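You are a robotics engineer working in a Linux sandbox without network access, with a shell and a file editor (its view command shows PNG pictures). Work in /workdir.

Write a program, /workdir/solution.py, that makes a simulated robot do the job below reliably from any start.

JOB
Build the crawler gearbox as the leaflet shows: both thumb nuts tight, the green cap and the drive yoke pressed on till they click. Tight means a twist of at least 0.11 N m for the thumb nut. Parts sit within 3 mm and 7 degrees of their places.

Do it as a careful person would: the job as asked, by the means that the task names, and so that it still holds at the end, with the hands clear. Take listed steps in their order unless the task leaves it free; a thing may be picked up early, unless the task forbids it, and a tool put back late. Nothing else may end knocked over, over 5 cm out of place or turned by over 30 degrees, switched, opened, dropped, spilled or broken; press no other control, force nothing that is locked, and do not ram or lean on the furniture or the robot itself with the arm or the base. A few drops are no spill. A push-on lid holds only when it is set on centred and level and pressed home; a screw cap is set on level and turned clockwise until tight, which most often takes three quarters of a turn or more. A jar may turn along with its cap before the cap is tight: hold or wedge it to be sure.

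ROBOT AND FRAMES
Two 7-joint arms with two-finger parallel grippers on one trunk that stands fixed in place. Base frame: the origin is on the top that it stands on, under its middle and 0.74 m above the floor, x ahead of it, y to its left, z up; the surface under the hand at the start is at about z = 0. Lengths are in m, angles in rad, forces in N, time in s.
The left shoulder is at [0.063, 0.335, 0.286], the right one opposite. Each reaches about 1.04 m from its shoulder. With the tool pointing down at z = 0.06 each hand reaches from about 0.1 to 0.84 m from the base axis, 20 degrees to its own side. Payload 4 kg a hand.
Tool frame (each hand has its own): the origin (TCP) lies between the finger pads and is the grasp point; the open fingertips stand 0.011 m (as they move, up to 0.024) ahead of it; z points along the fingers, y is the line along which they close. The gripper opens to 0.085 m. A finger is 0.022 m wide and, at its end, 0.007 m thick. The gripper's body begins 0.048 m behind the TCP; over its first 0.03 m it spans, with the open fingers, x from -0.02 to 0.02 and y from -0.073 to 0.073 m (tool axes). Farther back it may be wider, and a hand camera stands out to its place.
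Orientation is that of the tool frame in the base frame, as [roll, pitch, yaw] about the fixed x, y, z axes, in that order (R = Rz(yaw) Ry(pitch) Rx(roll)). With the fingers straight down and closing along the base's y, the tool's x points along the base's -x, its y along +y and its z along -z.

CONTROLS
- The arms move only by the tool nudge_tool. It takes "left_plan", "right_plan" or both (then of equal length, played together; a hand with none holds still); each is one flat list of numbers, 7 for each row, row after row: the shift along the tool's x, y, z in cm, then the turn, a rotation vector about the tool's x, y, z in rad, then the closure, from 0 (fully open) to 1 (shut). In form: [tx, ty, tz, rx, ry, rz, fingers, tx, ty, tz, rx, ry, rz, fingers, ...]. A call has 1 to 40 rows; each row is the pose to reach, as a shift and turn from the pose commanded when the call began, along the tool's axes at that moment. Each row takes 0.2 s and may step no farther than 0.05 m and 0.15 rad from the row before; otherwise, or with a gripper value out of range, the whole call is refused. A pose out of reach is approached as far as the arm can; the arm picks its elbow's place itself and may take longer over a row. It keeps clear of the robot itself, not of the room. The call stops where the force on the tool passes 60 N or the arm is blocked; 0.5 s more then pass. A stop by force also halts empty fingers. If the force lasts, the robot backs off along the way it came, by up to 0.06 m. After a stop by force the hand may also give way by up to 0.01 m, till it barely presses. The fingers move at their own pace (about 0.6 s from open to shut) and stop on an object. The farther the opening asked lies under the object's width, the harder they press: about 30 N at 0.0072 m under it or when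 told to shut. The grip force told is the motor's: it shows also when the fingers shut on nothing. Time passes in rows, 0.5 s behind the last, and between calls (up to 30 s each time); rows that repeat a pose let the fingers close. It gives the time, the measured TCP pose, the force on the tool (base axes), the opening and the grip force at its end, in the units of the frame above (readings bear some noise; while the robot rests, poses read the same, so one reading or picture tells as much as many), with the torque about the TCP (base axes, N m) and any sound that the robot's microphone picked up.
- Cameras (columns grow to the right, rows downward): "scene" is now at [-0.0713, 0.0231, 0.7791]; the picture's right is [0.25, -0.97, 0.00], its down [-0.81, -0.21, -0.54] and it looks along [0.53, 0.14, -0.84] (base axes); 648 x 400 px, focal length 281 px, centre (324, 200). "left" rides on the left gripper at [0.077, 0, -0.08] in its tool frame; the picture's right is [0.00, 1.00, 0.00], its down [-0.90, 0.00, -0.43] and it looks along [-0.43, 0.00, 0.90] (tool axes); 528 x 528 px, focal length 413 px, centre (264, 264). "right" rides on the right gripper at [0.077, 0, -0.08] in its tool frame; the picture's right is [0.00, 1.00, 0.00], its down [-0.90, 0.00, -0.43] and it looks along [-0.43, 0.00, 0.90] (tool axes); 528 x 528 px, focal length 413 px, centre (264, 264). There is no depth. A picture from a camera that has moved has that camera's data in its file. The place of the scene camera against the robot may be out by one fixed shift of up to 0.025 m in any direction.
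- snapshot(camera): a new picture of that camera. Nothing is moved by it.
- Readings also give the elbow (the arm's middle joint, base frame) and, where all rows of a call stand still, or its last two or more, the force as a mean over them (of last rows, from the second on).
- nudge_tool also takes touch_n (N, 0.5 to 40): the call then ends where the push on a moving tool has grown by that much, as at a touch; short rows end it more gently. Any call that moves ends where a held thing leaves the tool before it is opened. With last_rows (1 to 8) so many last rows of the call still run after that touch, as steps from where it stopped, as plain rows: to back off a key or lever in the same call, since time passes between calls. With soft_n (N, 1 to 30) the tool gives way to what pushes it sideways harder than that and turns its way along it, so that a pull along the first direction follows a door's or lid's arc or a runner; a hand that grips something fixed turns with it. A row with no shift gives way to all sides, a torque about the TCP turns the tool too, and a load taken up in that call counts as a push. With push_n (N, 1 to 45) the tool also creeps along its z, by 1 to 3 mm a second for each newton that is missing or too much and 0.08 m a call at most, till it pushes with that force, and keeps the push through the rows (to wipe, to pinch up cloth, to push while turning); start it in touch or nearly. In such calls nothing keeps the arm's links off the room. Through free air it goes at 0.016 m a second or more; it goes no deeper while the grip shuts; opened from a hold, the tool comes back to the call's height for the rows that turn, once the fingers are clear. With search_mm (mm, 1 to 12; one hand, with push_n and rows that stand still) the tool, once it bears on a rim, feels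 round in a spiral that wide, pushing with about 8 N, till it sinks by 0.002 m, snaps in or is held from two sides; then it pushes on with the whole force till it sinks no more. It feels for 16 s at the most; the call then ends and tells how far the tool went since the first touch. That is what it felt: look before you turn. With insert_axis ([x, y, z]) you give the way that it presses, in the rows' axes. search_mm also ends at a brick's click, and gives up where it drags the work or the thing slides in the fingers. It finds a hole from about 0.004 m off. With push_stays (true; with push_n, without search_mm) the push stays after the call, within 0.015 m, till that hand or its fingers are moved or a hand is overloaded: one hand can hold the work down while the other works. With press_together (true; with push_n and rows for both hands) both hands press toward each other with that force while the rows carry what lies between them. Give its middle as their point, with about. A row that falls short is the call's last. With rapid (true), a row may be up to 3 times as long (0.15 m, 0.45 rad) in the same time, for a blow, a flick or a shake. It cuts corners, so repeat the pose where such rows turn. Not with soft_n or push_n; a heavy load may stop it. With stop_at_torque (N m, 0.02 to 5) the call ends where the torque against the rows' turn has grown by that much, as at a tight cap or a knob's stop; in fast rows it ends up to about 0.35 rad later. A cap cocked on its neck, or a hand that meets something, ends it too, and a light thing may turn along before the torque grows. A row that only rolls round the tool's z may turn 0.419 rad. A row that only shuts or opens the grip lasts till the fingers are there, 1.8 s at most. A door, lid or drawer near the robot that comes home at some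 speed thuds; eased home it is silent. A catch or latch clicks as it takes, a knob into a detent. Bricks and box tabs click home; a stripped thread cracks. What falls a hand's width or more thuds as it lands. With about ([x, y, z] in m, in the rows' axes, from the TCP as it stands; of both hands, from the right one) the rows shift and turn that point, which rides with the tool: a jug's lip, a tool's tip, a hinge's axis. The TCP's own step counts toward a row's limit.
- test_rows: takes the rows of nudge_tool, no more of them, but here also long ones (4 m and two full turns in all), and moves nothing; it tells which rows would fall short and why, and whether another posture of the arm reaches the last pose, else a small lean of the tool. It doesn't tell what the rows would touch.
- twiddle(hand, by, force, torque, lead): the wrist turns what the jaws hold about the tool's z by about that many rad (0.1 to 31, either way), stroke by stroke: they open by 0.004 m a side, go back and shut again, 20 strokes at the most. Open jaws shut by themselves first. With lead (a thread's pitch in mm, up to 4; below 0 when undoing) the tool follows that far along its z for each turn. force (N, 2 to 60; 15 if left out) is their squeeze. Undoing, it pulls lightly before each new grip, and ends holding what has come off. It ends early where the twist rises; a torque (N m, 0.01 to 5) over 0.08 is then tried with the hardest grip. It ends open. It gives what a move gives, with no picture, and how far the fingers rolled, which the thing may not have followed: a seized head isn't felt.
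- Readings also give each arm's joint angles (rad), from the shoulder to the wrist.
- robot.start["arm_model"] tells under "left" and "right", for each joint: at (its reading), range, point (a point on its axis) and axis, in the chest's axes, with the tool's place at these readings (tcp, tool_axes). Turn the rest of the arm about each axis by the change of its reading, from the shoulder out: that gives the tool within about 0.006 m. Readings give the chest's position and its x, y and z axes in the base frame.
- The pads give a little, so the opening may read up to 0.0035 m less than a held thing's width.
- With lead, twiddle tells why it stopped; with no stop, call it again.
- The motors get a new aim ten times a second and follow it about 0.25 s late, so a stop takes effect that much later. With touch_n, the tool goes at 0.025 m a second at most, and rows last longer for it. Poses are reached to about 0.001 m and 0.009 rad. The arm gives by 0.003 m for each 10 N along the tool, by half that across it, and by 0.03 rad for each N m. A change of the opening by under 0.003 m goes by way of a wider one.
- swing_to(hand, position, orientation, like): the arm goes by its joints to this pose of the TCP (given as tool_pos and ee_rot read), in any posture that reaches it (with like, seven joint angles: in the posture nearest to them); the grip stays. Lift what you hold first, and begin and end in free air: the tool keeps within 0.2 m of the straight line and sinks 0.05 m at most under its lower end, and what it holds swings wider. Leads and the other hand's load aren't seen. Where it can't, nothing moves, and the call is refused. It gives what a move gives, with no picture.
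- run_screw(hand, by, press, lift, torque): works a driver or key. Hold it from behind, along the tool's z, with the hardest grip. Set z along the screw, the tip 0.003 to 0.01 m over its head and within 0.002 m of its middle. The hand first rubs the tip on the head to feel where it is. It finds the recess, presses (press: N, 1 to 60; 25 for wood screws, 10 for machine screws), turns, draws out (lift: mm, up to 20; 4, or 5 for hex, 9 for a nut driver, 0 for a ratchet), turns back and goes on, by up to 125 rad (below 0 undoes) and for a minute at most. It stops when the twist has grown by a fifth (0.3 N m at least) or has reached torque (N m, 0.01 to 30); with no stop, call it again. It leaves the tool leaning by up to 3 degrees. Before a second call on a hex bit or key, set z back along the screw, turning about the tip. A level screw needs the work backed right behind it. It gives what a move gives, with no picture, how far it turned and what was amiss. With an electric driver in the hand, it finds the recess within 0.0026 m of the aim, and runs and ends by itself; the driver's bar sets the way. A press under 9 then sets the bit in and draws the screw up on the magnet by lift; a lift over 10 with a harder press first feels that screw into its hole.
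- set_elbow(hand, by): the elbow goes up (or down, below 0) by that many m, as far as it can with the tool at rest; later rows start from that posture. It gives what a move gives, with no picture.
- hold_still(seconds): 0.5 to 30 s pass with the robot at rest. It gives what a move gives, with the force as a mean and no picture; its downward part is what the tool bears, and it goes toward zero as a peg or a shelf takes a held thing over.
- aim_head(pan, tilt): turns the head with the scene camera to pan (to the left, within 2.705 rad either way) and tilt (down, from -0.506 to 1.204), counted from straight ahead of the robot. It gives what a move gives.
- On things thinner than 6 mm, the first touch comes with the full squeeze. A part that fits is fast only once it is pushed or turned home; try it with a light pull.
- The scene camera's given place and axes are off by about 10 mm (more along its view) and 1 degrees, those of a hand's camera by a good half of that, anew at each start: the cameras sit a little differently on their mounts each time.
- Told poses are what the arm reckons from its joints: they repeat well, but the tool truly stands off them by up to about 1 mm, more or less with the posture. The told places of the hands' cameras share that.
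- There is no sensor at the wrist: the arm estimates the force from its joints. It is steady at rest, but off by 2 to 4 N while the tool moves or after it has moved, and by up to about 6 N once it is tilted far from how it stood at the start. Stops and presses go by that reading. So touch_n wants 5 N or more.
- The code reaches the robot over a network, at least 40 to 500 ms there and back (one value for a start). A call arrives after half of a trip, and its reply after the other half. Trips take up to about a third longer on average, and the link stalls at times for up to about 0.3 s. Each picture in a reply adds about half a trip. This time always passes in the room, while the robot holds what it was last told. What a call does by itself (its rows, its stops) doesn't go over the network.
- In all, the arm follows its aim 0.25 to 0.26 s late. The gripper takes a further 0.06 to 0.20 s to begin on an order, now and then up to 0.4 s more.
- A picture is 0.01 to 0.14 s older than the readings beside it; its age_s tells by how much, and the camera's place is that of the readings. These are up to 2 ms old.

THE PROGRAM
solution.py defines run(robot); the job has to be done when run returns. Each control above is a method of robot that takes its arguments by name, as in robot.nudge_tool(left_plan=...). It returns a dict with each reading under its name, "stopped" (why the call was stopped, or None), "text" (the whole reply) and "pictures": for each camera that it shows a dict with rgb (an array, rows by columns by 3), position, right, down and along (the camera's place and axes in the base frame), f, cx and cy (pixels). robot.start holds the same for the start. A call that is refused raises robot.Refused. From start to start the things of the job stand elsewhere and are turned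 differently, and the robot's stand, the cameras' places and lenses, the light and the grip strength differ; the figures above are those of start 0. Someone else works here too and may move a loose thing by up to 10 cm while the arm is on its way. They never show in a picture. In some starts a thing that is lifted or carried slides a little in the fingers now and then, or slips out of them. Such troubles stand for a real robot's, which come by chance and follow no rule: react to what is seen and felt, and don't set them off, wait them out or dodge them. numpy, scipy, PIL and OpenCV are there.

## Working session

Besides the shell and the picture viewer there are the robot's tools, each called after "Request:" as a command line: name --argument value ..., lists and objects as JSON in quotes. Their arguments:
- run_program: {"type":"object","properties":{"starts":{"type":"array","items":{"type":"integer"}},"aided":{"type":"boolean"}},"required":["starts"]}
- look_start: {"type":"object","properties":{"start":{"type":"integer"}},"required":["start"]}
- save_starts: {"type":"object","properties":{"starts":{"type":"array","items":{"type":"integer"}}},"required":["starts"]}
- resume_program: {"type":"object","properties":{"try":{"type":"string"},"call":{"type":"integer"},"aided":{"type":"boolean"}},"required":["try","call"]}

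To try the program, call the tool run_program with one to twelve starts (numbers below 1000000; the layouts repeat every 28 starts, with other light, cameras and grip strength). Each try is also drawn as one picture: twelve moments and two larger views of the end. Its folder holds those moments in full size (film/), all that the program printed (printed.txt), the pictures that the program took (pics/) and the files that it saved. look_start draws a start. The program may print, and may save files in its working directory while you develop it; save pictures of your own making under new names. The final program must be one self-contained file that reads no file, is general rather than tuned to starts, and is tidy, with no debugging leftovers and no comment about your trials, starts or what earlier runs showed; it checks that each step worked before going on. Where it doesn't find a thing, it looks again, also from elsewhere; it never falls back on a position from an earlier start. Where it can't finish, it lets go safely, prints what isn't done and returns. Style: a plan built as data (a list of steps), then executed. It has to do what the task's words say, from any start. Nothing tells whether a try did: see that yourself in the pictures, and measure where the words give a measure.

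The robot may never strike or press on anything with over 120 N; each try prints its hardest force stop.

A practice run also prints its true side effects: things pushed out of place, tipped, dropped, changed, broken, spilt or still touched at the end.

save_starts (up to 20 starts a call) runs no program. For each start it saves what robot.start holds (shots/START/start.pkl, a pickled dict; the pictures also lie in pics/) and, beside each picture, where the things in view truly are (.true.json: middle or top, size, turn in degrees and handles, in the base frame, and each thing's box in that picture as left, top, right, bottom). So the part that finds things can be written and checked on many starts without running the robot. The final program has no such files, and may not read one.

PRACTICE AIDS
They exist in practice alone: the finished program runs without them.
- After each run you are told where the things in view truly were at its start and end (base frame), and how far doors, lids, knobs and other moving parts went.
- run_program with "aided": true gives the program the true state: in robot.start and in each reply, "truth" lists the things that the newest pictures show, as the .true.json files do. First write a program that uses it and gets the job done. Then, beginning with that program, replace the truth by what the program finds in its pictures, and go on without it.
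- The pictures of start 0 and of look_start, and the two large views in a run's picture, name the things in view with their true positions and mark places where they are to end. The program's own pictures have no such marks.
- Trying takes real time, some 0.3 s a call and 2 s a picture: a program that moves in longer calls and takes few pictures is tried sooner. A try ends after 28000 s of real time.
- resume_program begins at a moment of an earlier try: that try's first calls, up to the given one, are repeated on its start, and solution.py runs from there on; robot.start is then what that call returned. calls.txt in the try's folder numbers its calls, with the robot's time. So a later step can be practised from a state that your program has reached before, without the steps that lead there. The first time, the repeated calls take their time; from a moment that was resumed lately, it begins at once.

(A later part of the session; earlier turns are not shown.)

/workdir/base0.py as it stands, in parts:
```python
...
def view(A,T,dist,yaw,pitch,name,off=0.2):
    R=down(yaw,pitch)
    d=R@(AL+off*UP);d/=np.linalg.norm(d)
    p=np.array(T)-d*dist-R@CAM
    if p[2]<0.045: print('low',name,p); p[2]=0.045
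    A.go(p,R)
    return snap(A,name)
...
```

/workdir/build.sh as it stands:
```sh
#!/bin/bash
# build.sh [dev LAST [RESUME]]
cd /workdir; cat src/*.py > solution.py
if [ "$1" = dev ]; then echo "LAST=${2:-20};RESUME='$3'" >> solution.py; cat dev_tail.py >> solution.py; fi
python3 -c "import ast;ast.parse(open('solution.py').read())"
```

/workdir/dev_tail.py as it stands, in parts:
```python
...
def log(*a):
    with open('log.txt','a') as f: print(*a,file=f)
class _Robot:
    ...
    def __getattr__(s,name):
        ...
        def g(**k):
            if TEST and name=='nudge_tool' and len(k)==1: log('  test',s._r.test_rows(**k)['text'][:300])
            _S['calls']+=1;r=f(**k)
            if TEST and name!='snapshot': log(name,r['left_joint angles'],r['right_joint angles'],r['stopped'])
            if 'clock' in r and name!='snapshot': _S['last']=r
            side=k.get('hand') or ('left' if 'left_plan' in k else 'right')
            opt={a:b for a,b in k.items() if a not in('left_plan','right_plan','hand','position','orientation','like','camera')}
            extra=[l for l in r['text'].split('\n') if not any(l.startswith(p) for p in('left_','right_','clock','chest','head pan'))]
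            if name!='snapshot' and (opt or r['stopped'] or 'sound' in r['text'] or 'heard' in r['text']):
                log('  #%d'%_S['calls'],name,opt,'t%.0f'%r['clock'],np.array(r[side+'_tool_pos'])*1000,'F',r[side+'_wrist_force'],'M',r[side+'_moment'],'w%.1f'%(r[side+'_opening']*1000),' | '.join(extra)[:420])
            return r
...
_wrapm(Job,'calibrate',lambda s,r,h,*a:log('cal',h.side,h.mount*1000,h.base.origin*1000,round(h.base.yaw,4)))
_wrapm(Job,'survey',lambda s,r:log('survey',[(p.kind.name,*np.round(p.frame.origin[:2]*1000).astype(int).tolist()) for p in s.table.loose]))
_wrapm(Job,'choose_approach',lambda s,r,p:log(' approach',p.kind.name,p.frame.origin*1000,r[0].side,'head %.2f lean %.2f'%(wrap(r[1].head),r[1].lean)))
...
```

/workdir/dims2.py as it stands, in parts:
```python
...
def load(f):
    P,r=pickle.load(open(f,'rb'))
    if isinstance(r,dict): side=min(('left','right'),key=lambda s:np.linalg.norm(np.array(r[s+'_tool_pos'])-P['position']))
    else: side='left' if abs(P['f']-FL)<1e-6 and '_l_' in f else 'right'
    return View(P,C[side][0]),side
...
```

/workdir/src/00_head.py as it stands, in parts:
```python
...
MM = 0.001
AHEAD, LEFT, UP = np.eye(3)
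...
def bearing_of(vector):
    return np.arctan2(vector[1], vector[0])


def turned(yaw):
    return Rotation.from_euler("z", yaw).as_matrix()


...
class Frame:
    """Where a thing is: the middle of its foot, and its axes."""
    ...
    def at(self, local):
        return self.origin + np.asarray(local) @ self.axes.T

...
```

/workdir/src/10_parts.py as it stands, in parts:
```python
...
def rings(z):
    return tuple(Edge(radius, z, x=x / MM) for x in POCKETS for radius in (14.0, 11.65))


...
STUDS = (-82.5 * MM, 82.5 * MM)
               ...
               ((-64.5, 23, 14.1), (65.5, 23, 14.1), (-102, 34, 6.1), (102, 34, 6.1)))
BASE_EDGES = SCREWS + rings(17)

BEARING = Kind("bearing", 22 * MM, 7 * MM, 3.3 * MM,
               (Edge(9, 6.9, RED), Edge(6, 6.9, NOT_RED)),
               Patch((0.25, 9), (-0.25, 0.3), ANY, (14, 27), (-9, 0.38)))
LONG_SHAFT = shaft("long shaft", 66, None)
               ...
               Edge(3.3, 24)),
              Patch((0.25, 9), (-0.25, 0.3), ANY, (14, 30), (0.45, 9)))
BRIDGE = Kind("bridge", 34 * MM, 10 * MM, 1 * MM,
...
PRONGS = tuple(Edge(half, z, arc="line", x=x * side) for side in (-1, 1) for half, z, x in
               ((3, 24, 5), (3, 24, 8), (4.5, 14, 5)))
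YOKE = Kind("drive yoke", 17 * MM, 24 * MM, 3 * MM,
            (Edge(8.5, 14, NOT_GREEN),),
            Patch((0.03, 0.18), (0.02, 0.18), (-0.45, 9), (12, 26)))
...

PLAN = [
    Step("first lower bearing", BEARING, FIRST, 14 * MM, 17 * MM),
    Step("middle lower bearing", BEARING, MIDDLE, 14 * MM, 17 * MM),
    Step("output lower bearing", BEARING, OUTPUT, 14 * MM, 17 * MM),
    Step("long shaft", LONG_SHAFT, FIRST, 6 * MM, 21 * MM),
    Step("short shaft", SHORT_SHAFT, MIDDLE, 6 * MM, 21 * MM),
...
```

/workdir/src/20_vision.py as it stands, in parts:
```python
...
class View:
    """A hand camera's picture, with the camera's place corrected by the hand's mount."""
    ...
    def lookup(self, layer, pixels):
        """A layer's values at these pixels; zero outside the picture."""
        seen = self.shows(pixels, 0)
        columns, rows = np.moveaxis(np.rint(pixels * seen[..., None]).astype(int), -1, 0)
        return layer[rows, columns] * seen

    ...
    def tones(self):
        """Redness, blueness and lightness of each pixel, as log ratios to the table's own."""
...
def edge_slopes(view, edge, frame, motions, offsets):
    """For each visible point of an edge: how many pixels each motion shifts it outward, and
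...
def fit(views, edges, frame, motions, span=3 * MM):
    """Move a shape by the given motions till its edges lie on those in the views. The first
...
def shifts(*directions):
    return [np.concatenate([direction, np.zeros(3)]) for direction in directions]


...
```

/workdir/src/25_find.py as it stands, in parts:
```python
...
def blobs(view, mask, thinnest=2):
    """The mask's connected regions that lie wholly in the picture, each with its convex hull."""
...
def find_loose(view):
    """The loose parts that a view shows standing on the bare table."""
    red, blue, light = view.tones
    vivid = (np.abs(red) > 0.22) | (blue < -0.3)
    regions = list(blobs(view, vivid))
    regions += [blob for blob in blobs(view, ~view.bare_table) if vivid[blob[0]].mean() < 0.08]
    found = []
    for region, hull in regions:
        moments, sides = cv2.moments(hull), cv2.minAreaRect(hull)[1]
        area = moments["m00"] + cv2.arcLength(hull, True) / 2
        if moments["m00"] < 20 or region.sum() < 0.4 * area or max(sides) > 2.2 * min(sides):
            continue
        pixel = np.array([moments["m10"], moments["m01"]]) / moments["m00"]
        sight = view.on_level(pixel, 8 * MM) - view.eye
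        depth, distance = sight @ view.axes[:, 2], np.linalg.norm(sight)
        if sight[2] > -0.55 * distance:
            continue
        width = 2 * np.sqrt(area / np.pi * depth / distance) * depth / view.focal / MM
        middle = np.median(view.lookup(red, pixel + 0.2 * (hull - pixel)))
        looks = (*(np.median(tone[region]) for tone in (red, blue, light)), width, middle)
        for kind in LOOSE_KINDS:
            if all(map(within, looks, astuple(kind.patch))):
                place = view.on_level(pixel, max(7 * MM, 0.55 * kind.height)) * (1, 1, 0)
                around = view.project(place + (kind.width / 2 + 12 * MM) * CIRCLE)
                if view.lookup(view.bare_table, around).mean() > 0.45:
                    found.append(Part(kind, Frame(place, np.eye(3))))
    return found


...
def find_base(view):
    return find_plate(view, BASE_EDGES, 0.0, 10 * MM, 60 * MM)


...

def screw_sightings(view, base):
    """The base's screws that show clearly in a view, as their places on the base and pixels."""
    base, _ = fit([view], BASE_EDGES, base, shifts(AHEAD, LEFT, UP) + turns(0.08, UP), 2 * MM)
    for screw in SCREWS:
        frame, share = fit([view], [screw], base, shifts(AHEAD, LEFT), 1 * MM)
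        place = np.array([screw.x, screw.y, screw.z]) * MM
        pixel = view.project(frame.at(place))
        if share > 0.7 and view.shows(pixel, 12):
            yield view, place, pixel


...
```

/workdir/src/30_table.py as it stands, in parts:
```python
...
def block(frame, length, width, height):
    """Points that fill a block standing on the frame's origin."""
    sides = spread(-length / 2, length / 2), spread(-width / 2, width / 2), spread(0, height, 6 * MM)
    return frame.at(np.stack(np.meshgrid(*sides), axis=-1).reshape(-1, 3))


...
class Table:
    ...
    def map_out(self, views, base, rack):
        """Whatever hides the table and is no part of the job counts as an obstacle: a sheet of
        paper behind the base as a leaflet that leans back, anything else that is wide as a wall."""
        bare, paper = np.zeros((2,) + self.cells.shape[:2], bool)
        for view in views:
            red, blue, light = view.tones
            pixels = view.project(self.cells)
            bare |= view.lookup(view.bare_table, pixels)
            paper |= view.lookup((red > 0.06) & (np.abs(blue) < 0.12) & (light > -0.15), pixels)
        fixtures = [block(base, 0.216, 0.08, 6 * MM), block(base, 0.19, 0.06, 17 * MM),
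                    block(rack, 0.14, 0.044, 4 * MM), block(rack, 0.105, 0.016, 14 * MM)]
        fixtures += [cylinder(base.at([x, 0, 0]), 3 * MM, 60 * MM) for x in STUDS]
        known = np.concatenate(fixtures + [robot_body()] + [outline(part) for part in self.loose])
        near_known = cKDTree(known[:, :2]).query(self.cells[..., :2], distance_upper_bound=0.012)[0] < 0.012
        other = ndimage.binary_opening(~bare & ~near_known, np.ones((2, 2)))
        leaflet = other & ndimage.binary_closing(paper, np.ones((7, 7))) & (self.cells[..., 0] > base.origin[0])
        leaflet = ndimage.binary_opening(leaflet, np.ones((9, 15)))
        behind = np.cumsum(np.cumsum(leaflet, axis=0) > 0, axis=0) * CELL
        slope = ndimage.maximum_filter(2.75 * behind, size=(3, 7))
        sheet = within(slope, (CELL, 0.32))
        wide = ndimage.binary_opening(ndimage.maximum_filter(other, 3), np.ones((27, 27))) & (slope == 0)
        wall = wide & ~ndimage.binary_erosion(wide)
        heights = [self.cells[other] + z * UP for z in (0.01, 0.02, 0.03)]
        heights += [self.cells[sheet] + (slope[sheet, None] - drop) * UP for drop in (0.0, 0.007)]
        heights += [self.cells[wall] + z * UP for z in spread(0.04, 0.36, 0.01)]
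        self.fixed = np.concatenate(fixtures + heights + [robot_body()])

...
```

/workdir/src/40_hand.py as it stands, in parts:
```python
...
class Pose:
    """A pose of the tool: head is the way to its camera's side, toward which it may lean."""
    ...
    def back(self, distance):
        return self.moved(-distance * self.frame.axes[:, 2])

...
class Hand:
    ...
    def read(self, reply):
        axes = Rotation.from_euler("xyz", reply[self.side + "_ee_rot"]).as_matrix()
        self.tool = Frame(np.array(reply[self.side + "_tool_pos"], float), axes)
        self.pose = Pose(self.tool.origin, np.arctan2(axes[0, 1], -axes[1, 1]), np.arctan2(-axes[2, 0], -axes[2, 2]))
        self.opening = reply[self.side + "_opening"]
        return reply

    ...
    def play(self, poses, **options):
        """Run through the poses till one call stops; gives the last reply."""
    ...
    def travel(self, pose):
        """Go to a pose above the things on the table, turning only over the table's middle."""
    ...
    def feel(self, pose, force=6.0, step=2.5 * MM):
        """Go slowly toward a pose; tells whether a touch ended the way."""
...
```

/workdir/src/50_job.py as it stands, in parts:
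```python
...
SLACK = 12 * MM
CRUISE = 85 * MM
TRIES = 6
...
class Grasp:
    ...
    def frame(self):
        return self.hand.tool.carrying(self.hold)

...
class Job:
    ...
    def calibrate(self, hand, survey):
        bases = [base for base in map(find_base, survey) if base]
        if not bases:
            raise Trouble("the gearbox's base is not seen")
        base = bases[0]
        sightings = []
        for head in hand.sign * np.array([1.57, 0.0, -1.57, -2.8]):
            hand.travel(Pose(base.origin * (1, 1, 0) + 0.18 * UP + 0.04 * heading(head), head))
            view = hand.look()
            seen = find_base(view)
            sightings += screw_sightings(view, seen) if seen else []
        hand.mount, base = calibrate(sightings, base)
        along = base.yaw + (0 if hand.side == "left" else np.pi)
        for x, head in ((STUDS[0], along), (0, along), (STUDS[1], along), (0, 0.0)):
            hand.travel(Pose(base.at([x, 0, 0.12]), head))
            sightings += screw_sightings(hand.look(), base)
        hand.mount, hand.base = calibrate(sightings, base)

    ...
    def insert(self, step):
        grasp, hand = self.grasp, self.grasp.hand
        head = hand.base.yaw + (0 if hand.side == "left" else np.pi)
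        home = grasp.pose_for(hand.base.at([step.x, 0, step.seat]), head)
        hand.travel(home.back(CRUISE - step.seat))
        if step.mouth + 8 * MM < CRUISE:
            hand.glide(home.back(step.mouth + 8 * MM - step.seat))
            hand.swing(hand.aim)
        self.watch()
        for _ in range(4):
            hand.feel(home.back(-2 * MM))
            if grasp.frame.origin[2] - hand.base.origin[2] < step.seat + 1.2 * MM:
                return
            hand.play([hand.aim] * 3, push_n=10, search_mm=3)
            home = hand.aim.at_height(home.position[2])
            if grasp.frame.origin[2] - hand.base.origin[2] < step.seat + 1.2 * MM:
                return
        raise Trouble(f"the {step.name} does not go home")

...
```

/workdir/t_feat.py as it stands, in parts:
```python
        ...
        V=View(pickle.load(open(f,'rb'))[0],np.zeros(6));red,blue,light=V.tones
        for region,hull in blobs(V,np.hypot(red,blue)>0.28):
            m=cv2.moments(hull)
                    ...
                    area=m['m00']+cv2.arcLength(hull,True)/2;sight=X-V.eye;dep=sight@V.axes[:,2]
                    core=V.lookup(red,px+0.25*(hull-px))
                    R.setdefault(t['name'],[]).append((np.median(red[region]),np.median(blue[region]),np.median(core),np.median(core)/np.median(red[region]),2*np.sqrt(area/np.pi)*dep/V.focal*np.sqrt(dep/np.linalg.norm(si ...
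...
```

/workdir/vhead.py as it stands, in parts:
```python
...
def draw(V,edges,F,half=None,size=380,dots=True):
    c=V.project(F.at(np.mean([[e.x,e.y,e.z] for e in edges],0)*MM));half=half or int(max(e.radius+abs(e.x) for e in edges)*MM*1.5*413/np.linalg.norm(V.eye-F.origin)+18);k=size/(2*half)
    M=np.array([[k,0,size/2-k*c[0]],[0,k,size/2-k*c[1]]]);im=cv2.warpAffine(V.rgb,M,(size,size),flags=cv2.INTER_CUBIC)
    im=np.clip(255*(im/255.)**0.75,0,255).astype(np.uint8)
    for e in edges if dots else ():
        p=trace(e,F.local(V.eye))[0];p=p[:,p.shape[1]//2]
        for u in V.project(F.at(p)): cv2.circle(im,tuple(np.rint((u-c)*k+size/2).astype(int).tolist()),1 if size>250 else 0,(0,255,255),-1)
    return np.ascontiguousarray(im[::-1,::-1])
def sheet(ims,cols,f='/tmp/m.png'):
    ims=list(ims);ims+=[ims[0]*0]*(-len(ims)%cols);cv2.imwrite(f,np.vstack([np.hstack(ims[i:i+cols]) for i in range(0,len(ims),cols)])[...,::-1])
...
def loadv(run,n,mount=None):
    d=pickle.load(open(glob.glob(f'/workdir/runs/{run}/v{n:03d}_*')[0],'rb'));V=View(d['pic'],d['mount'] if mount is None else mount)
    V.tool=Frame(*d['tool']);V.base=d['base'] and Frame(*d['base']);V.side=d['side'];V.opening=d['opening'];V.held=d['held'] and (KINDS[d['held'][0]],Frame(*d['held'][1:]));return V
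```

```bash
cd /workdir && cut -c1-420 runs/015_start0/log.txt | grep -v "^  File\|^    [a-z~^]\|every row" | head -70
```

```text
cal left [-2.5 -2.1 -2.6  3.5 -1.3 -5.7] [275.7   7.9   0. ] -1.5677
cal right [ 6.   4.9  5.7  5.6 -3.3  0.6] [277.5   7.9   0. ] -1.5713
survey [('output shaft', 422, 76), ('short shaft', 421, -14), ('long shaft', 421, 31), ('bearing', 149, 118), ('bearing', 159, 16), ('small gear', 153, -42), ('green cap', 298, -171), ('spur gear', 378, -191), ('spacer', 389, -286), ('spacer', 472, -301), ('large gear', 245, 185), ('drive yoke', 214, -15), ('bridge', 357, 12), ('bearing', 349, 321), ('bearing', 451, 365), ('thumb nut', 394, 247), ('thumb nut', 294, 3
STEP 0 first lower bearing call 101
 approach bearing [159.4  16.1   0. ] right head 1.57 lean 0.00
 located v26 [158.4  16.4  -2.2] yaw 0.000
  #112 nudge_tool {'touch_n': 6.0} t232 [158.3  16.6  24.7] F [0.6, -0.9, 2.4] M [0.19, 0.1, -0.03] w34.0 right joints allow a turn about the tool's z of: [3.491, -4.014]
 in_hand v27 [0.22, 0.2, -0.0] hold [-0.3  0.  27.1] w22.1 aimerr [-0.   0.3 -0.1]
 in_hand v28 [0.13, 0.28, -0.0] hold [-0.3  0.  27.1] w22.1 aimerr [ 0.4 -0.1 -0.2]
 in_hand v29 [0.32, 0.13, -0.0] hold [-0.3  0.  27.1] w22.1 aimerr [-0.3 -0.5  0.1]
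  #126 nudge_tool {'touch_n': 6.0} t250 [277.5  45.7  44.1] F [0.8, -1.2, 2.2] M [0.14, 0.12, -0.07] w22.1 right joints allow a turn about the tool's z of: [4.538, -3.491] | stopped in row 6 (right hand): the force on the tool changed by as much as was asked; the commanded pose now lies on the row's line, as far along as the tool got
   foot [-37.5  -0.1  17. ]
  #127 nudge_tool {'push_n': 10, 'search_mm': 3} t267 [275.4  47.1  44.2] F [4.5, -4.6, 9.4] M [-0.13, 0.24, 0.05] w22.1 right joints allow a turn about the tool's z of: [4.538, -3.491] | the right tool went since the first touch: [-0.0021, 0.0011, 0.0]
  #128 nudge_tool {'touch_n': 6.0} t269 [275.5  46.6  44.2] F [0.9, -0.4, 1.0] M [-0.06, 0.29, 0.07] w22.1 right joints allow a turn about the tool's z of: [4.538, -3.491] | stopped in row 3 (right hand): the force on the tool changed by as much as was asked; the commanded pose now lies on the row's line, as far along as the tool got
   foot [-38.3  -1.9  17.1]
  #129 nudge_tool {'push_n': 10, 'search_mm': 3} t277 [278.6  47.   44.4] F [-0.7, -0.4, 1.8] M [0.04, -0.12, -0.08] w22.1 right joints allow a turn about the tool's z of: [4.712, -3.491] | the right tool went since the first touch: [0.003, -0.0002, 0.0001] | stopped in row 3 (right hand): it sank and bears again, or is held from two sides; the commanded pose is now the measured one
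  #130 nudge_tool {'touch_n': 6.0} t279 [278.6  47.2  44.5] F [-1.0, 0.0, 1.1] M [-0.03, -0.1, -0.15] w22.1 right joints allow a turn about the tool's z of: [4.712, -3.491] | stopped in row 3 (right hand): the force on the tool changed by as much as was asked; the commanded pose now lies on the row's line, as far along as the tool got
   foot [-38.9   0.9  17.4]
  #131 nudge_tool {'push_n': 10, 'search_mm': 3} t286 [275.7  48.5  44.3] F [3.1, 1.4, 1.7] M [-0.1, 0.21, 0.1] w22.1 right joints allow a turn about the tool's z of: [4.538, -3.491] | the right tool went since the first touch: [-0.003, 0.0015, 0.0]
  #132 nudge_tool {'touch_n': 6.0} t287 [275.2  48.   44.6] F [2.0, 0.8, 0.9] M [-0.08, 0.23, 0.13] w22.1 right joints allow a turn about the tool's z of: [4.538, -3.491] | stopped in row 3 (right hand): the force on the tool changed by as much as was asked; the commanded pose now lies on the row's line, as far along as the tool got
   foot [-39.5  -2.5  17.5]
  #133 nudge_tool {'push_n': 10, 'search_mm': 3} t297 [280.2  46.3  44.7] F [0.4, 0.3, 1.9] M [0.0, 0.03, 0.0] w22.1 right joints allow a turn about the tool's z of: [4.712, -3.491] | the right tool went since the first touch: [0.0048, -0.0017, 0.0004] | stopped in row 3 (right hand): it sank and bears again, or is held from two sides; the commanded pose is now the measured one
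raceback (most recent call last):
    _save(job,i);_S['tag']='%02d'%i;log('STEP',i,step.name,'call',_S['calls']);job.do(step)
                                                                               ~~~~~~^^^^^^
<run_path>.Trouble: the first lower bearing does not go home

left [499.7 330.3 599.9] 0.0 -0.6 [0.239, -0.033, 0.232, 1.108, 0.009, 1.468, -0.009]
right [280.2  46.3  44.7] 1.65 0.0 [0.97, 0.679, -0.089, 1.868, 0.077, 0.609, 0.548]
```

```bash
cd /workdir && python3 - <<'EOF'
import re
s=open('src/10_parts.py').read()
s=s.replace("14.1","16.1").replace(" 6.1)"," 8.1)").replace("rings(17)","rings(19)").replace("3.3 * MM,\n","3.5 * MM,\n")
a=s.index("PLAN = [")
s=s[:a]+re.sub(r"(\d+) \* MM",lambda m:f"{int(m.group(1))+2} * MM",s[a:])
open('src/10_parts.py','w').write(s)
s=open('src/25_find.py').read()
s=s.replace("BASE_EDGES, 0.0, 10 * MM","BASE_EDGES, 0.0, 12 * MM")
open('src/25_find.py','w').write(s)
s=open('src/30_table.py').read()
s=s.replace("0.08, 6 * MM), block(base, 0.19, 0.06, 17 * MM)","0.08, 8 * MM), block(base, 0.19, 0.06, 19 * MM)").replace("3 * MM, 60 * MM)","3 * MM, 62 * MM)")
open('src/30_table.py','w').write(s)
s=open('src/50_job.py').read()
s=s.replace("for head in hand.sign * np.array([1.57, 0.0, -1.57, -2.8]):","outward = bearing_of(base.origin - hand.shoulder)\n        for head in outward + hand.sign * np.array([2.4, 0.8, -0.8, -2.4]):")
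s=s.replace('''        for x, head in ((STUDS[0], along), (0, along), (STUDS[1], along), (0, 0.0)):
            hand.travel(Pose(base.at([x, 0, 0.12]), head))''','''        for x, z, head in ((STUDS[0], 0.12, along), (STUDS[1], 0.12, along), (0, 0.085, along),
                           (0, 0.085, outward + hand.sign * 2.4)):
            hand.travel(Pose(base.at([x, 0, z]), head))''')
s=s.replace("step.seat + 1.2 * MM","step.seat + 1.7 * MM").replace("CRUISE = 85","CRUISE = 88")
open('src/50_job.py','w').write(s)
s=open('dev_tail.py').read()
s=s.replace("for p in('left_','right_',","for p in('left_','right_','left joints','right joints',")
s=s.replace("' | '.join(extra)[:420])","' | '.join(extra).replace('the force on the tool changed by as much as was asked; the commanded pose now lies on the row\\'s line, as far along as the tool got','TOUCH').replace('; the commanded pose is now the measured one','').replace('the right tool ','').replace('the left tool ','').replace(' (right hand)','').replace(' (left hand)','')[:420])")
s=s.replace("if name!='snapshot' and (opt or r['stopped'] or 'sound' in r['text'] or 'heard' in r['text']):","if name!='snapshot' and (extra or 'push_n' in opt):")
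s=s.replace("log('survey',[(p.kind.name,*np.round(p.frame.origin[:2]*1000).astype(int).tolist()) for p in s.table.loose])","log('survey',len(s.table.loose),{k:n for k in _KINDS if (n:=[np.round(p.frame.origin[:2]*1000).astype(int).tolist() for p in s.table.loose if p.kind.name==k]) is not None and len(n)!=sum(st.kind.name==k for st in PLAN)})")
open('dev_tail.py','w').write(s)
EOF
cat > lg.sh <<'EOF'
#!/bin/bash
grep -v "^  File\|^    [a-z~^_(]" /workdir/runs/$1/log.txt | cut -c1-${2:-260}
EOF
chmod +x lg.sh; ./build.sh dev 12
```

```text
(no output)
```

Request:
run_program --starts '[0]'

```text
start 0: the program ran to its end; ended at 646 s after 384 calls; force stops 0; side effects: none; picture: runs/016_start0/film.png
truly, at the start (base frame, m): ball bearing middle [0.065, 0.235, 0.004], turned 177.0 degrees; ball bearing middle [0.158, 0.016, 0.004], turned 118.0 degrees; ball bearing middle [0.451, 0.368, 0.004], turned -44.0 degrees; ball bearing middle [0.351, 0.321, 0.004], turned 58.0 degrees; ball bearing middle [0.147, 0.118, 0.004], turned 103.0 degrees; ball bearing middle [0.097, 0.169, 0.004], turned 50.0 degrees; long shaft middle [0.422, 0.029, 0.039], turned -91.0 degrees; short shaft middle [0.422, -0.016, 0.029], turned -91.0 degrees; output shaft middle [0.423, 0.074, 0.034], turned -91.0 degrees; small gear middle [0.151, -0.043, 0.008], turned -12.0 degrees; idler gear middle [0.142, -0.196, 0.008], turned -34.0 degrees; large gear middle [0.243, 0.188, 0.008], turned -24.0 degrees; spur gear middle [0.378, -0.191, 0.006], turned -86.0 degrees; bearing bridge middle [0.356, 0.012, 0.016], turned -90.0 degrees; spacer middle [0.388, -0.286, 0.012], turned 9.0 degrees; spacer middle [0.472, -0.302, 0.012], turned -131.0 degrees
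truly, at the end (base frame, m): ball bearing middle [0.065, 0.235, 0.004], turned 177.0 degrees; ball bearing middle [0.451, 0.368, 0.004], turned -44.0 degrees; ball bearing middle [0.351, 0.321, 0.004], turned 58.0 degrees; ball bearing middle [0.277, -0.03, 0.02], turned 48.0 degrees; long shaft middle [0.277, 0.045, 0.041], turned -91.0 degrees; short shaft middle [0.277, 0.016, 0.031], turned -92.0 degrees; output shaft middle [0.277, -0.03, 0.036], turned -91.0 degrees; small gear middle [0.277, 0.045, 0.031], turned -12.0 degrees; idler gear middle [0.277, 0.016, 0.031], turned -35.0 degrees; large gear middle [0.277, -0.03, 0.031], turned -24.0 degrees; spur gear middle [0.378, -0.191, 0.006], turned -86.0 degrees; bearing bridge middle [0.356, 0.012, 0.016], turned -90.0 degrees; spacer middle [0.388, -0.286, 0.012], turned 9.0 degrees; spacer middle [0.472, -0.302, 0.012], turned -131.0 degrees; thumb nut middle [0.293, 0.303, 0.009], turned 49.0 degrees; thumb nut middle [0.393, 0.249, 0.009], turned -141.0 degrees
 Trouble(f"the {kind.name} is not where it was")
<run_path>.Trouble: the spacer is not where it was
```

```bash
cd /workdir && ./lg.sh 016_start0 | head -120
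```

```text
cal left [-1.8 -1.9 -4.4  1.2 -4.3 -4. ] [275.7   7.8  -0. ] -1.5702
cal right [ 6.   5.5  4.   4.6 -3.1  0.8] [277.6   7.9   0. ] -1.5714
survey 20 {}
STEP 0 first lower bearing call 101
 approach bearing [158.6  15.9   0. ] right head 1.57 lean 0.00
 located v26 [158.3  16.1  -1.3] yaw 0.000
 in_hand v27 [-0.2, -0.11, 0.0] hold [ 0.1 -0.  27.3] w22.1 aimerr [ 0.1  0.  -0.1]
 in_hand v28 [-0.21, 0.09, 0.0] hold [ 0.1 -0.  27.3] w22.1 aimerr [-0.2 -0.1 -0.6]
 in_hand v29 [-0.05, 0.27, -0.0] hold [ 0.1 -0.  27.3] w22.1 aimerr [-0.5 -0.7 -0.1]
  #126 nudge_tool {'touch_n': 6.0} t268 [277.3  45.3  43.9] F [1.3, 0.4, 0.9] M [-0.04, 0.3, 0.17] w22.1 stopped in row 7: TOUCH
   foot [-37.6  -0.3  16.6]
STEP 1 middle lower bearing call 131
 approach bearing [147.9 118.    0. ] right head 1.57 lean 0.00
 located v32 [147.5 118.4  -0.9] yaw 0.000
 in_hand v33 [-0.26, 0.15, 0.0] hold [-0.  -0.  27.6] w21.1 aimerr [0.4 0.  0.2]
 in_hand v34 [0.15, 0.16, 0.0] hold [-0.  -0.  27.6] w21.1 aimerr [ 0.3 -0.5 -0.3]
 in_hand v35 [-0.18, -0.04, -0.0] hold [-0.  -0.  27.6] w21.1 aimerr [-0.1 -0.4 -0.1]
  #156 nudge_tool {'touch_n': 6.0} t309 [277.4  15.4  44.3] F [1.0, 0.2, 3.6] M [-0.02, 0.24, 0.16] w21.1 stopped in row 7: TOUCH
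   foot [-7.5 -0.2 16.6]
STEP 2 output lower bearing call 161
 approach bearing [ 97.7 168.9   0. ] right head 1.57 lean 0.00
 located v38 [ 96.9 169.7  -0.9] yaw 0.000
 in_hand v39 [-0.13, 0.17, 0.0] hold [ 0.3  0.  27.2] w21.5 aimerr [-0.3 -0.3 -0.3]
 in_hand v40 [-0.29, 0.2, 0.0] hold [ 0.3  0.  27.2] w21.5 aimerr [ 0.2 -0.2 -0.2]
 in_hand v41 [0.15, -0.05, -0.0] hold [ 0.3  0.  27.2] w21.5 aimerr [-0.3  0.1  0.1]
  #186 nudge_tool {'touch_n': 6.0} t350 [277.5 -29.9  44.2] F [0.1, -0.7, 2.4] M [0.2, -0.02, 0.01] w21.5 stopped in row 7: TOUCH
   foot [37.5 -0.  17. ]
STEP 3 long shaft call 191
 approach long shaft [421.2  29.6   6. ] right head 1.57 lean 0.00
 located v44 [423.2  30.5   6.6] yaw 0.000
 in_hand v45 [-0.14, 0.85, 0.0] hold [-0.2  0.  72.3] w7.9 aimerr [-0.2  0.2 -0. ]
 in_hand v46 [0.47, 0.74, 0.0] hold [-0.2  0.  72.3] w7.9 aimerr [-0.   0.  -0.4]
 in_hand v47 [0.57, 0.85, 0.0] hold [-0.2  0.  72.3] w7.9 aimerr [-0.3 -0.3  0.3]
  #216 nudge_tool {'touch_n': 6.0} t392 [277.8  45.7  81. ] F [1.4, 0.8, 3.6] M [0.02, 0.16, 0.02] w7.9 stopped in row 12: TOUCH
   foot [-38.    0.1   8.7]
STEP 4 short shaft call 221
 approach short shaft [420.5 -15.4   6. ] right head 1.57 lean 0.00
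 located v50 [422.3 -15.7   5.2] yaw 0.000
 in_hand v51 [-0.03, 0.76, 0.0] hold [ 0.3 -0.  51.2] w7.9 aimerr [ 0.2 -0.2 -0.1]
 in_hand v52 [-0.36, 0.68, 0.0] hold [ 0.3 -0.  51.2] w7.9 aimerr [ 0.1  0.  -0.2]
 in_hand v53 [0.16, 0.69, 0.0] hold [ 0.3 -0.  51.2] w7.9 aimerr [-0.2 -0.4  0.1]
  #246 nudge_tool {'touch_n': 6.0} t434 [277.5  15.3  58.3] F [0.5, 0.2, 2.5] M [0.01, 0.1, 0.12] w7.9 stopped in row 12: TOUCH
   foot [-7.7 -0.1  7.1]
STEP 5 output shaft call 251
 approach output shaft [421.9  74.6   6. ] right head 1.57 lean 0.00
 located v56 [423.8  74.5   5. ] yaw 0.000
 in_hand v57 [-0.8, -0.66, -0.0] hold [-0.1  0.  62.2] w7.9 aimerr [-0.6  0.1 -0.1]
 in_hand v58 [-0.31, -0.94, -0.0] hold [-0.1  0.  62.2] w7.9 aimerr [-0.3 -0.4 -0.3]
 in_hand v59 [-0.24, -1.36, -0.0] hold [-0.1  0.  62.2] w7.9 aimerr [-0.1 -0.2  0.1]
  #276 nudge_tool {'touch_n': 6.0} t476 [277.5 -29.5  68.9] F [-0.1, -0.1, 2.8] M [0.05, 0.16, 0.17] w7.9 stopped in row 11: TOUCH
   foot [37.5 -0.   6.7]
STEP 6 small gear call 281
 approach small gear [151.9 -41.1   0. ] right head 1.57 lean 0.00
 located v62 [151.4 -41.9   0.7] yaw 0.000
 in_hand v63 [1.5, 0.85, 0.0] hold [-0.5 -0.  27.1] w18.8 aimerr [ 0.2  0.5 -0.2]
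 in_hand v64 [0.63, -0.08, -0.0] hold [-0.5 -0.  27.1] w18.8 aimerr [ 0.  -0.2  0.3]
 in_hand v65 [1.59, 0.43, 0.0] hold [-0.5 -0.  27.1] w18.8 aimerr [-0.4  0.3  0. ]
  #306 nudge_tool {'touch_n': 6.0} t520 [277.6  45.8  50.6] F [0.4, 0.0, 2.7] M [0.09, 0.22, 0.02] w18.8 stopped in row 26: TOUCH
   foot [-37.4   0.   23.5]
STEP 7 idler gear call 311
 approach idler gear [ 143.2 -194.3    0. ] left head -1.57 lean 0.00
 located v68 [ 141.  -196.8   -0.1] yaw 0.000
 in_hand v69 [0.45, 0.28, -0.0] hold [-0.2 -0.  25. ] w38.9 aimerr [-0.  -0.3 -0.4]
 in_hand v70 [0.47, 0.7, -0.0] hold [-0.2 -0.  25. ] w38.9 aimerr [-0.2  0.3 -0.1]
 in_hand v71 [0.46, 0.63, -0.0] hold [-0.2 -0.  25. ] w38.9 aimerr [ 0.2 -0.1 -0.1]
  #340 nudge_tool {'touch_n': 6.0} t575 [276.3  14.7  48.1] F [3.6, -0.9, 0.7] M [0.0, 0.45, -0.05] w38.9 stopped in row 18: TOUCH
   foot [-7.1  0.6 23.1]
STEP 8 large gear call 345
 approach large gear [244.  187.4   0. ] right head 1.57 lean 0.00
 located v74 [243.3 188.7   0.5] yaw 0.000
 in_hand v75 [0.63, 0.19, 0.0] hold [ 0.2 -0.  23.7] w49.2 aimerr [ 0.3 -0.4 -0.2]
 in_hand v76 [1.57, 0.04, 0.0] hold [ 0.2 -0.  23.7] w49.2 aimerr [-0.2 -0.2 -0.2]
 in_hand v77 [-0.01, 0.03, -0.0] hold [ 0.2 -0.  23.7] w49.2 aimerr [-0.1  0.1 -0. ]
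  #374 nudge_tool {'touch_n': 6.0} t631 [277.3 -29.7  47.3] F [0.8, 0.7, 2.7] M [-0.06, 0.15, 0.05] w49.2 stopped in row 22: TOUCH
   foot [37.3 -0.3 23.6]
STEP 9 first spacer call 379
 approach spacer [ 388.7 -283.8    0. ] right head 1.57 lean 0.00
(step)
                                                                               ~~~~~~^^^^^^
<run_path>.Trouble: the spacer is not where it was

left [499.7 330.4 599.9] -0.0 -0.6 [0.017, -0.026, 0.024, 1.103, -0.007, 1.468, 0.009]
right [ 388.4 -338.6  130. ] 1.57 -0.0 [-0.033, 0.319, -0.003, 2.149, 0.002, 0.674, 1.597]
```

```bash
cd /workdir && sed -i 's/pixel + 0.2 \* (hull - pixel)/pixel + 0.55 * (hull - pixel)/' src/25_find.py && sed -i 's/px+0.25\*(hull-px)/px+0.55*(hull-px)/; s/np.hypot(red,blue)>0.28/(abs(red)>0.22)|(blue<-0.3)/' t_feat.py && python3 t_feat.py | head -12 && python3 - <<'EOF'
exec(open('/workdir/vhead.py').read())
V=loadv('016_start0',79);red=V.tones[0]
print([(p.kind.name,p.frame.origin) for p in find_loose(V)])
for region,hull in blobs(V,red>0.22):
    m=cv2.moments(hull);px=np.array([m['m10'],m['m01']])/m['m00'];print(px,np.median(V.lookup(red,px+0.55*(hull-px))),np.median(red[region]))
EOF
```

```text
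ball bearing 221
[[ 0.25 -0.06  0.13  0.33  9.45  0.55]
 [ 0.3  -0.05  0.17  0.44 17.15  0.6 ]
 [ 0.44  0.01  0.32  0.74 19.16  0.76]
 [ 0.56  0.05  0.65  1.32 20.2   0.96]
 [ 0.62  0.07  0.68  1.44 20.81  0.98]]
spacer 59
[[ 0.51 -0.04  0.61  1.05 18.42  0.93]
 [ 0.57 -0.02  0.66  1.07 18.88  0.94]
 [ 0.83  0.    0.98  1.16 21.65  0.97]
 [ 0.99  0.05  1.16  1.31 24.26  0.98]
 [ 1.02  0.05  1.2   1.47 24.49  0.98]]
[('spacer', array([ 0.39, -0.29,  0.  ])), ('spacer', array([ 0.47, -0.3 ,  0.  ]))]
[250.39 113.32] 0.83881855 0.808126
[433.7  148.35] 1.2627327 1.1121361
[113.38 278.56] 0.34183264 0.31946135
[215.27 278.51] 0.2484932 0.24323893
[219.01 352.37] 0.9083259 0.66255426
[119.22 352.19] 0.42056203 0.3972032
[168.54 475.33] 0.47950697 0.4319358
[170.87 508.69] 1.0790408 0.9414269
```

```bash
cd /workdir && python3 - <<'EOF'
s=open('t_feat.py').read()
s=s.replace("core=V.lookup(red,px+0.55*(hull-px))","core=V.lookup(red,px+np.linspace(0.1,0.6,6)[:,None,None]*(hull-px)).mean()")
s=s[:s.index("ims=[]")]+'''
for n in list(range(25,42))+[79]:
  V=loadv('016_start0',n);red=V.tones[0]
  for region,hull in blobs(V,red>0.22):
    m=cv2.moments(hull)
    if m['m00']>300:
        px=np.array([m['m10'],m['m01']])/m['m00'];print(n,round(float(V.lookup(red,px+np.linspace(0.1,0.6,6)[:,None,None]*(hull-px)).mean()),2),end='; ')
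'''
open('t_feat.py','w').write(s)
EOF
python3 t_feat.py | grep -v "^ *\[.*0.1 .*-0\.\|rack"
```

```text
ball bearing 221
[[ 0.25 -0.06  0.06  0.16  9.45  0.55]
 [ 0.3  -0.05  0.08  0.2  17.15  0.6 ]
 [ 0.44  0.01  0.15  0.36 19.16  0.76]
 [ 0.56  0.05  0.39  0.86 20.2   0.96]
 [ 0.62  0.07  0.72  1.52 20.81  0.98]]
spacer 59
[[ 0.51 -0.04  0.56  0.93 18.42  0.93]
 [ 0.57 -0.02  0.65  0.98 18.88  0.94]
 [ 0.83  0.    1.04  1.24 21.65  0.97]
 [ 0.99  0.05  1.28  1.42 24.26  0.98]
 [ 1.02  0.05  1.34  1.5  24.49  0.98]]
[[ 0.06  0.06 -0.48]
 [ 0.06  0.07 -0.36]
 [ 0.08  0.11 -0.11]
 [ 0.08  0.11 -0.11]]
25 0.09; 25 0.28; 26 0.06; 26 0.36; 27 0.04; 27 0.39; 28 0.12; 29 -0.27; 30 0.06; 30 0.29; 31 0.08; 31 0.37; 32 0.06; 32 0.05; 33 0.03; 34 0.07; 34 0.04; 34 0.12; 34 0.36; 35 0.06; 35 -0.26; 36 0.11; 36 0.03; 36 0.29; 37 0.08; 38 0.07; 38 0.07; 39 0.04; 39 0.06; 40 0.08; 40 0.04; 41 0.08; 41 -0.25; 79 0.59; 79 1.36; 79 0.27; 79 0.22; 79 0.75; 79 0.39; 
```

```bash
cd /workdir && python3 - <<'EOF'
s=open('src/25_find.py').read()
s=s.replace("middle = np.median(view.lookup(red, pixel + 0.55 * (hull - pixel)))","middle = view.lookup(red, pixel + np.linspace(0.1, 0.6, 6)[:, None, None] * (hull - pixel)).mean()")
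open('src/25_find.py','w').write(s)
s=open('src/10_parts.py').read()
s=s.replace("(-9, 0.38))","(-9, 0.32))").replace("(0.45, 9))","(0.38, 9))")
open('src/10_parts.py','w').write(s)
s=open('src/50_job.py').read()
s=s.replace('''        for _ in range(4):
            hand.feel(home.back(-2 * MM))
''','''        if step.fastening == "screw":
            hand.feel(home)
            for _ in range(5):
                reply = hand.read(self.robot.twiddle(hand=hand.side, by=25.0, lead=1.0, torque=0.15))
                hand.aim = hand.pose
                if reply["stopped"]:
                    break
            return
        if step.fastening == "snap":
            hand.feel(home.back(-2 * MM))
            for force in (10, 20, 30, 40):
                reply = hand.play([hand.aim] * 8, push_n=force)
                if "click" in reply["text"]:
                    break
            return
        for _ in range(4):
            hand.feel(home.back(-2 * MM))
''')
open('src/50_job.py','w').write(s)
EOF
./build.sh dev 20 /workdir/runs/016_start0/state09.pkl
```

```text
(no output)
```

Request:
resume_program --try "016_start0" --call 379

```text
start 0: the program ran to its end; ended at 856 s after 122 calls; force stops 0; side effects: gb bearing0 is still touched; picture: runs/017_start0/film.png
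truly, at the start (base frame, m): ball bearing middle [0.065, 0.235, 0.004], turned 177.0 degrees; ball bearing middle [0.158, 0.016, 0.004], turned 118.0 degrees; ball bearing middle [0.451, 0.368, 0.004], turned -44.0 degrees; ball bearing middle [0.351, 0.321, 0.004], turned 58.0 degrees; ball bearing middle [0.147, 0.118, 0.004], turned 103.0 degrees; ball bearing middle [0.097, 0.169, 0.004], turned 50.0 degrees; long shaft middle [0.422, 0.029, 0.039], turned -91.0 degrees; short shaft middle [0.422, -0.016, 0.029], turned -91.0 degrees; output shaft middle [0.423, 0.074, 0.034], turned -91.0 degrees; small gear middle [0.151, -0.043, 0.008], turned -12.0 degrees; idler gear middle [0.142, -0.196, 0.008], turned -34.0 degrees; large gear middle [0.243, 0.188, 0.008], turned -24.0 degrees; spur gear middle [0.378, -0.191, 0.006], turned -86.0 degrees; bearing bridge middle [0.356, 0.012, 0.016], turned -90.0 degrees; spacer middle [0.388, -0.286, 0.012], turned 9.0 degrees; spacer middle [0.472, -0.302, 0.012], turned -131.0 degrees
truly, at the end (base frame, m): ball bearing middle [0.278, 0.051, 0.057], turned -3.0 degrees; ball bearing middle [0.451, 0.368, 0.004], turned -44.0 degrees; ball bearing middle [0.351, 0.321, 0.004], turned 58.0 degrees; long shaft middle [0.276, 0.044, 0.041], turned -101.0 degrees; short shaft middle [0.277, 0.014, 0.031], turned -91.0 degrees; output shaft middle [0.277, -0.03, 0.036], turned -91.0 degrees; idler gear middle [0.277, 0.014, 0.031], turned -33.0 degrees; large gear middle [0.277, -0.03, 0.031], turned -24.0 degrees; spur gear middle [0.378, -0.191, 0.006], turned -86.0 degrees; bearing bridge middle [0.278, 0.008, 0.045], turned -90.0 degrees; spacer middle [0.277, 0.09, 0.028], turned 10.0 degrees; thumb nut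 middle [0.293, 0.303, 0.009], turned 49.0 degrees; thumb nut middle [0.393, 0.249, 0.009], turned -141.0 degrees; retaining cap middle [0.297, -0.172, 0.008], turned -151.0 degrees; drive yoke middle [0.212, -0.016, 0.012], turned -71.0 degrees; plate rest middle [0.356, 0.01, 0.006], turned -89.0 degrees
e(f"the {step.name} does not go home")
<run_path>.Trouble: the first upper bearing does not go home
```

```bash
cd /workdir && ./lg.sh 017_start0 200 | head -50
```

```text
STEP 9 first spacer call 379
 approach spacer [ 388.7 -283.8    0. ] right head 1.57 lean 0.00
 located v80 [ 388.1 -285.5   -0.6] yaw 0.000
 in_hand v81 [0.38, -0.33, -0.0] hold [ 0.  -0.  30.3] w15.5 aimerr [ 0.3 -0.  -0. ]
 in_hand v82 [0.32, 0.1, 0.0] hold [ 0.  -0.  30.3] w15.5 aimerr [-0.3 -0.  -0.1]
 in_hand v83 [0.51, 0.29, 0.0] hold [ 0.  -0.  30.3] w15.5 aimerr [-0.1  0.1 -0.3]
   foot [-82.5   0.1  15.1]
STEP 10 second spacer call 409
 approach spacer [ 472.8 -301.8    0. ] right head 2.09 lean 0.00
 located v86 [ 471.8 -301.     0.9] yaw 0.000
 in_hand v87 [0.87, 0.11, 0.0] hold [ 0.1  0.  30.3] w15.2 aimerr [-0.2 -0.3 -0.1]
 in_hand v88 [0.8, -0.24, 0.0] hold [ 0.1  0.  30.3] w15.2 aimerr [-0.3 -0.1 -0.3]
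 in_hand v89 [0.69, 0.22, 0.0] hold [ 0.1  0.  30.3] w15.2 aimerr [-0.1 -0.7  0.1]
  #434 nudge_tool {'touch_n': 6.0} t724 [277.2 -74.4  47.1] F [0.1, -0.3, 2.1] M [0.27, 0.16, 0.03] w15.2 stopped in row 24: TOUCH
   foot [82.1 -0.4 16.8]
STEP 11 bridge call 439
 approach bridge [356.5  11.8   9.2] right head 1.58 lean 0.00
 located v92 [356.6  12.    9.2] yaw -1.562
 in_hand v93 [-0.45, 0.17, -0.0] hold [-0.3  0.  23.7] w34.0 aimerr [-0.2  0.2 -0.4]
 in_hand v94 [0.01, -0.43, 0.0] hold [-0.3  0.  23.7] w34.0 aimerr [-0.1 -0.5 -0.2]
 in_hand v95 [-0.38, 0.04, -0.0] hold [-0.3  0.  23.7] w34.0 aimerr [-0.1 -0.2  0. ]
   foot [ 0.1  0.2 38.4]
STEP 12 first upper bearing call 469
 approach bearing [ 64.1 235.5   0. ] right head -2.62 lean 0.25
 located v98 [ 65.8 235.5  -0.6] yaw 0.000
 in_hand v99 [0.46, -0.17, -0.12] hold [ 1.6 -0.  27.4] w22.1 aimerr [-0.3  0.2  0. ]
 in_hand v100 [0.33, -0.56, -0.08] hold [ 1.6 -0.  27.4] w22.1 aimerr [-0.2 -0.2 -0.4]
 in_hand v101 [0.45, 0.02, -0.11] hold [ 1.6 -0.  27.4] w22.1 aimerr [0.1 0.  0.2]
  #494 nudge_tool {'touch_n': 6.0} t815 [278.3  57.4 100.3] F [-0.2, 0.3, 2.4] M [-0.02, 0.07, -0.06] w22.1 stopped in row 6: TOUCH
   foot [-44.3   0.6  73.3]
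  #495 nudge_tool {'push_n': 10, 'search_mm': 3} t822 [280.7  58.1  82.2] F [1.5, 1.2, 2.1] M [-0.03, 0.16, 0.08] w21.5 went since the first touch: [0.0029, 0.0008, -0.0179] | stopped in row 3: it san
  #496 nudge_tool {'touch_n': 6.0} t824 [280.9  58.2  82.3] F [1.6, 0.6, 1.5] M [-0.03, 0.2, 0.04] w21.5 stopped in row 3: TOUCH
   foot [-45.2   3.3  55.3]
  #497 nudge_tool {'push_n': 10, 'search_mm': 3} t838 [281.   54.4  78.1] F [-0.1, 1.2, 2.8] M [-0.08, 0.08, -0.04] w21.1 went since the first touch: [-0.0002, -0.0039, -0.004] | stopped in row 3: it 
  #498 nudge_tool {'touch_n': 6.0} t839 [280.9  54.5  78.1] F [0.0, 0.9, 2.6] M [-0.08, 0.08, -0.05] w21.1 stopped in row 3: TOUCH
   foot [-41.6   3.3  51.1]
  #499 nudge_tool {'push_n': 10, 'search_mm': 3} t846 [278.3  54.2  77.7] F [0.7, 1.8, 1.2] M [0.22, 0.24, -0.09] w21.1 went since the first touch: [-0.0024, -0.0004, -0.0003] | stopped in row 3: it s
  #500 nudge_tool {'touch_n': 6.0} t847 [278.5  54.3  77.6] F [0.2, 1.1, 2.1] M [0.14, 0.02, -0.11] w21.1 stopped in row 3: TOUCH
   foot [-42.    1.1  50.5]
  #501 nudge_tool {'push_n': 10, 'search_mm': 3} t856 [278.2  56.5  77. ] F [0.4, -1.1, 1.2] M [0.08, 0.08, -0.21] w21.1 went since the first touch: [-0.0002, 0.0023, -0.0003] | stopped in row 3: it s
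raceback (most recent call last):
                                                                               ~~~~~~^^^^^^
<run_path>.Trouble: the first upper bearing does not go home

left [499.8 330.2 599.7] -0.0 -0.6 [0.017, -0.026, 0.024, 1.103, -0.007, 1.468, 0.009]
right [278.2  56.5  77. ] 1.53 0.23 [1.129, 0.735, 0.005, 1.609, 0.119, 1.011, 0.326]
```

```bash
cd /workdir && python3 - <<'EOF'
import pickle,cv2,numpy as np
ims=[]
for n in('lfin','ltop'):
    im=pickle.load(open(f'runs/004_start0/{n}.pkl','rb'))[0]['rgb'][::-1,::-1];ims.append(im[150:450,60:470])
cv2.imwrite('/tmp/m.png',np.hstack(ims)[...,::-1])
EOF
```

```text
(no output)
```

View /tmp/m.png

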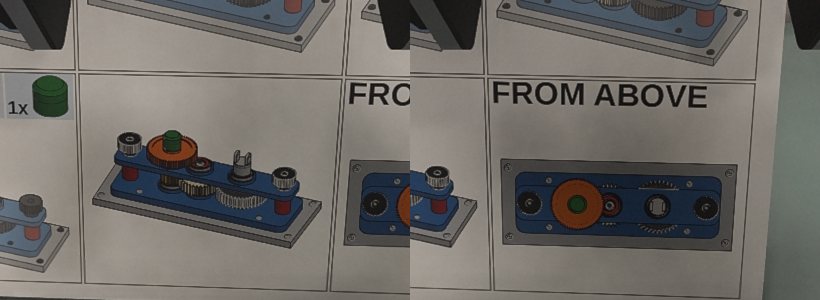

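```bash
cd /workdir && python3 - <<'EOF'
s=open('src/25_find.py').read()
s=s.replace('''def screw_sightings(''','''def find_prongs(views, frame):
    """The yoke's frame, turned so that its x runs from prong to prong."""
    def score(yaw):
        slopes = [edge_slopes(view, edge, Frame(frame.origin, turned(yaw)), shifts(UP), np.zeros(1))[1]
                  for view in views for edge in PRONGS]
        return np.sqrt(np.concatenate(slopes)).sum()

    return Frame(frame.origin, turned(max(np.radians(np.arange(0, 180, 2)), key=score)))


def screw_sightings(''')
open('src/25_find.py','w').write(s)
EOF
cat > t3.py <<'EOF'
from vhead import *
m=loadv('016_start0',30).mount
Vs=[View(pickle.load(open(f'runs/004_start0/yoke_{n}.pkl','rb'))[0],m) for n in 'ts']
F,q=fit(Vs,YOKE.edges,Frame(np.array([.212,-.016,0]),np.eye(3)),shifts(AHEAD,LEFT,UP));print(F.origin*1000,q)
for v in (Vs,Vs[:1],Vs[1:]): print(np.degrees(find_prongs(v,F).yaw))
F=find_prongs(Vs,F)
sheet([draw(V,YOKE.edges+PRONGS,F,half=50) for V in Vs],2)
EOF
python3 t3.py
```

```text
Traceback (most recent call last):
  File "/workdir/t3.py", line 2, in <module>
    m=loadv('016_start0',30).mount
      ^^^^^^^^^^^^^^^^^^^^^^^^^^^^
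AttributeError: 'View' object has no attribute 'mount'
```

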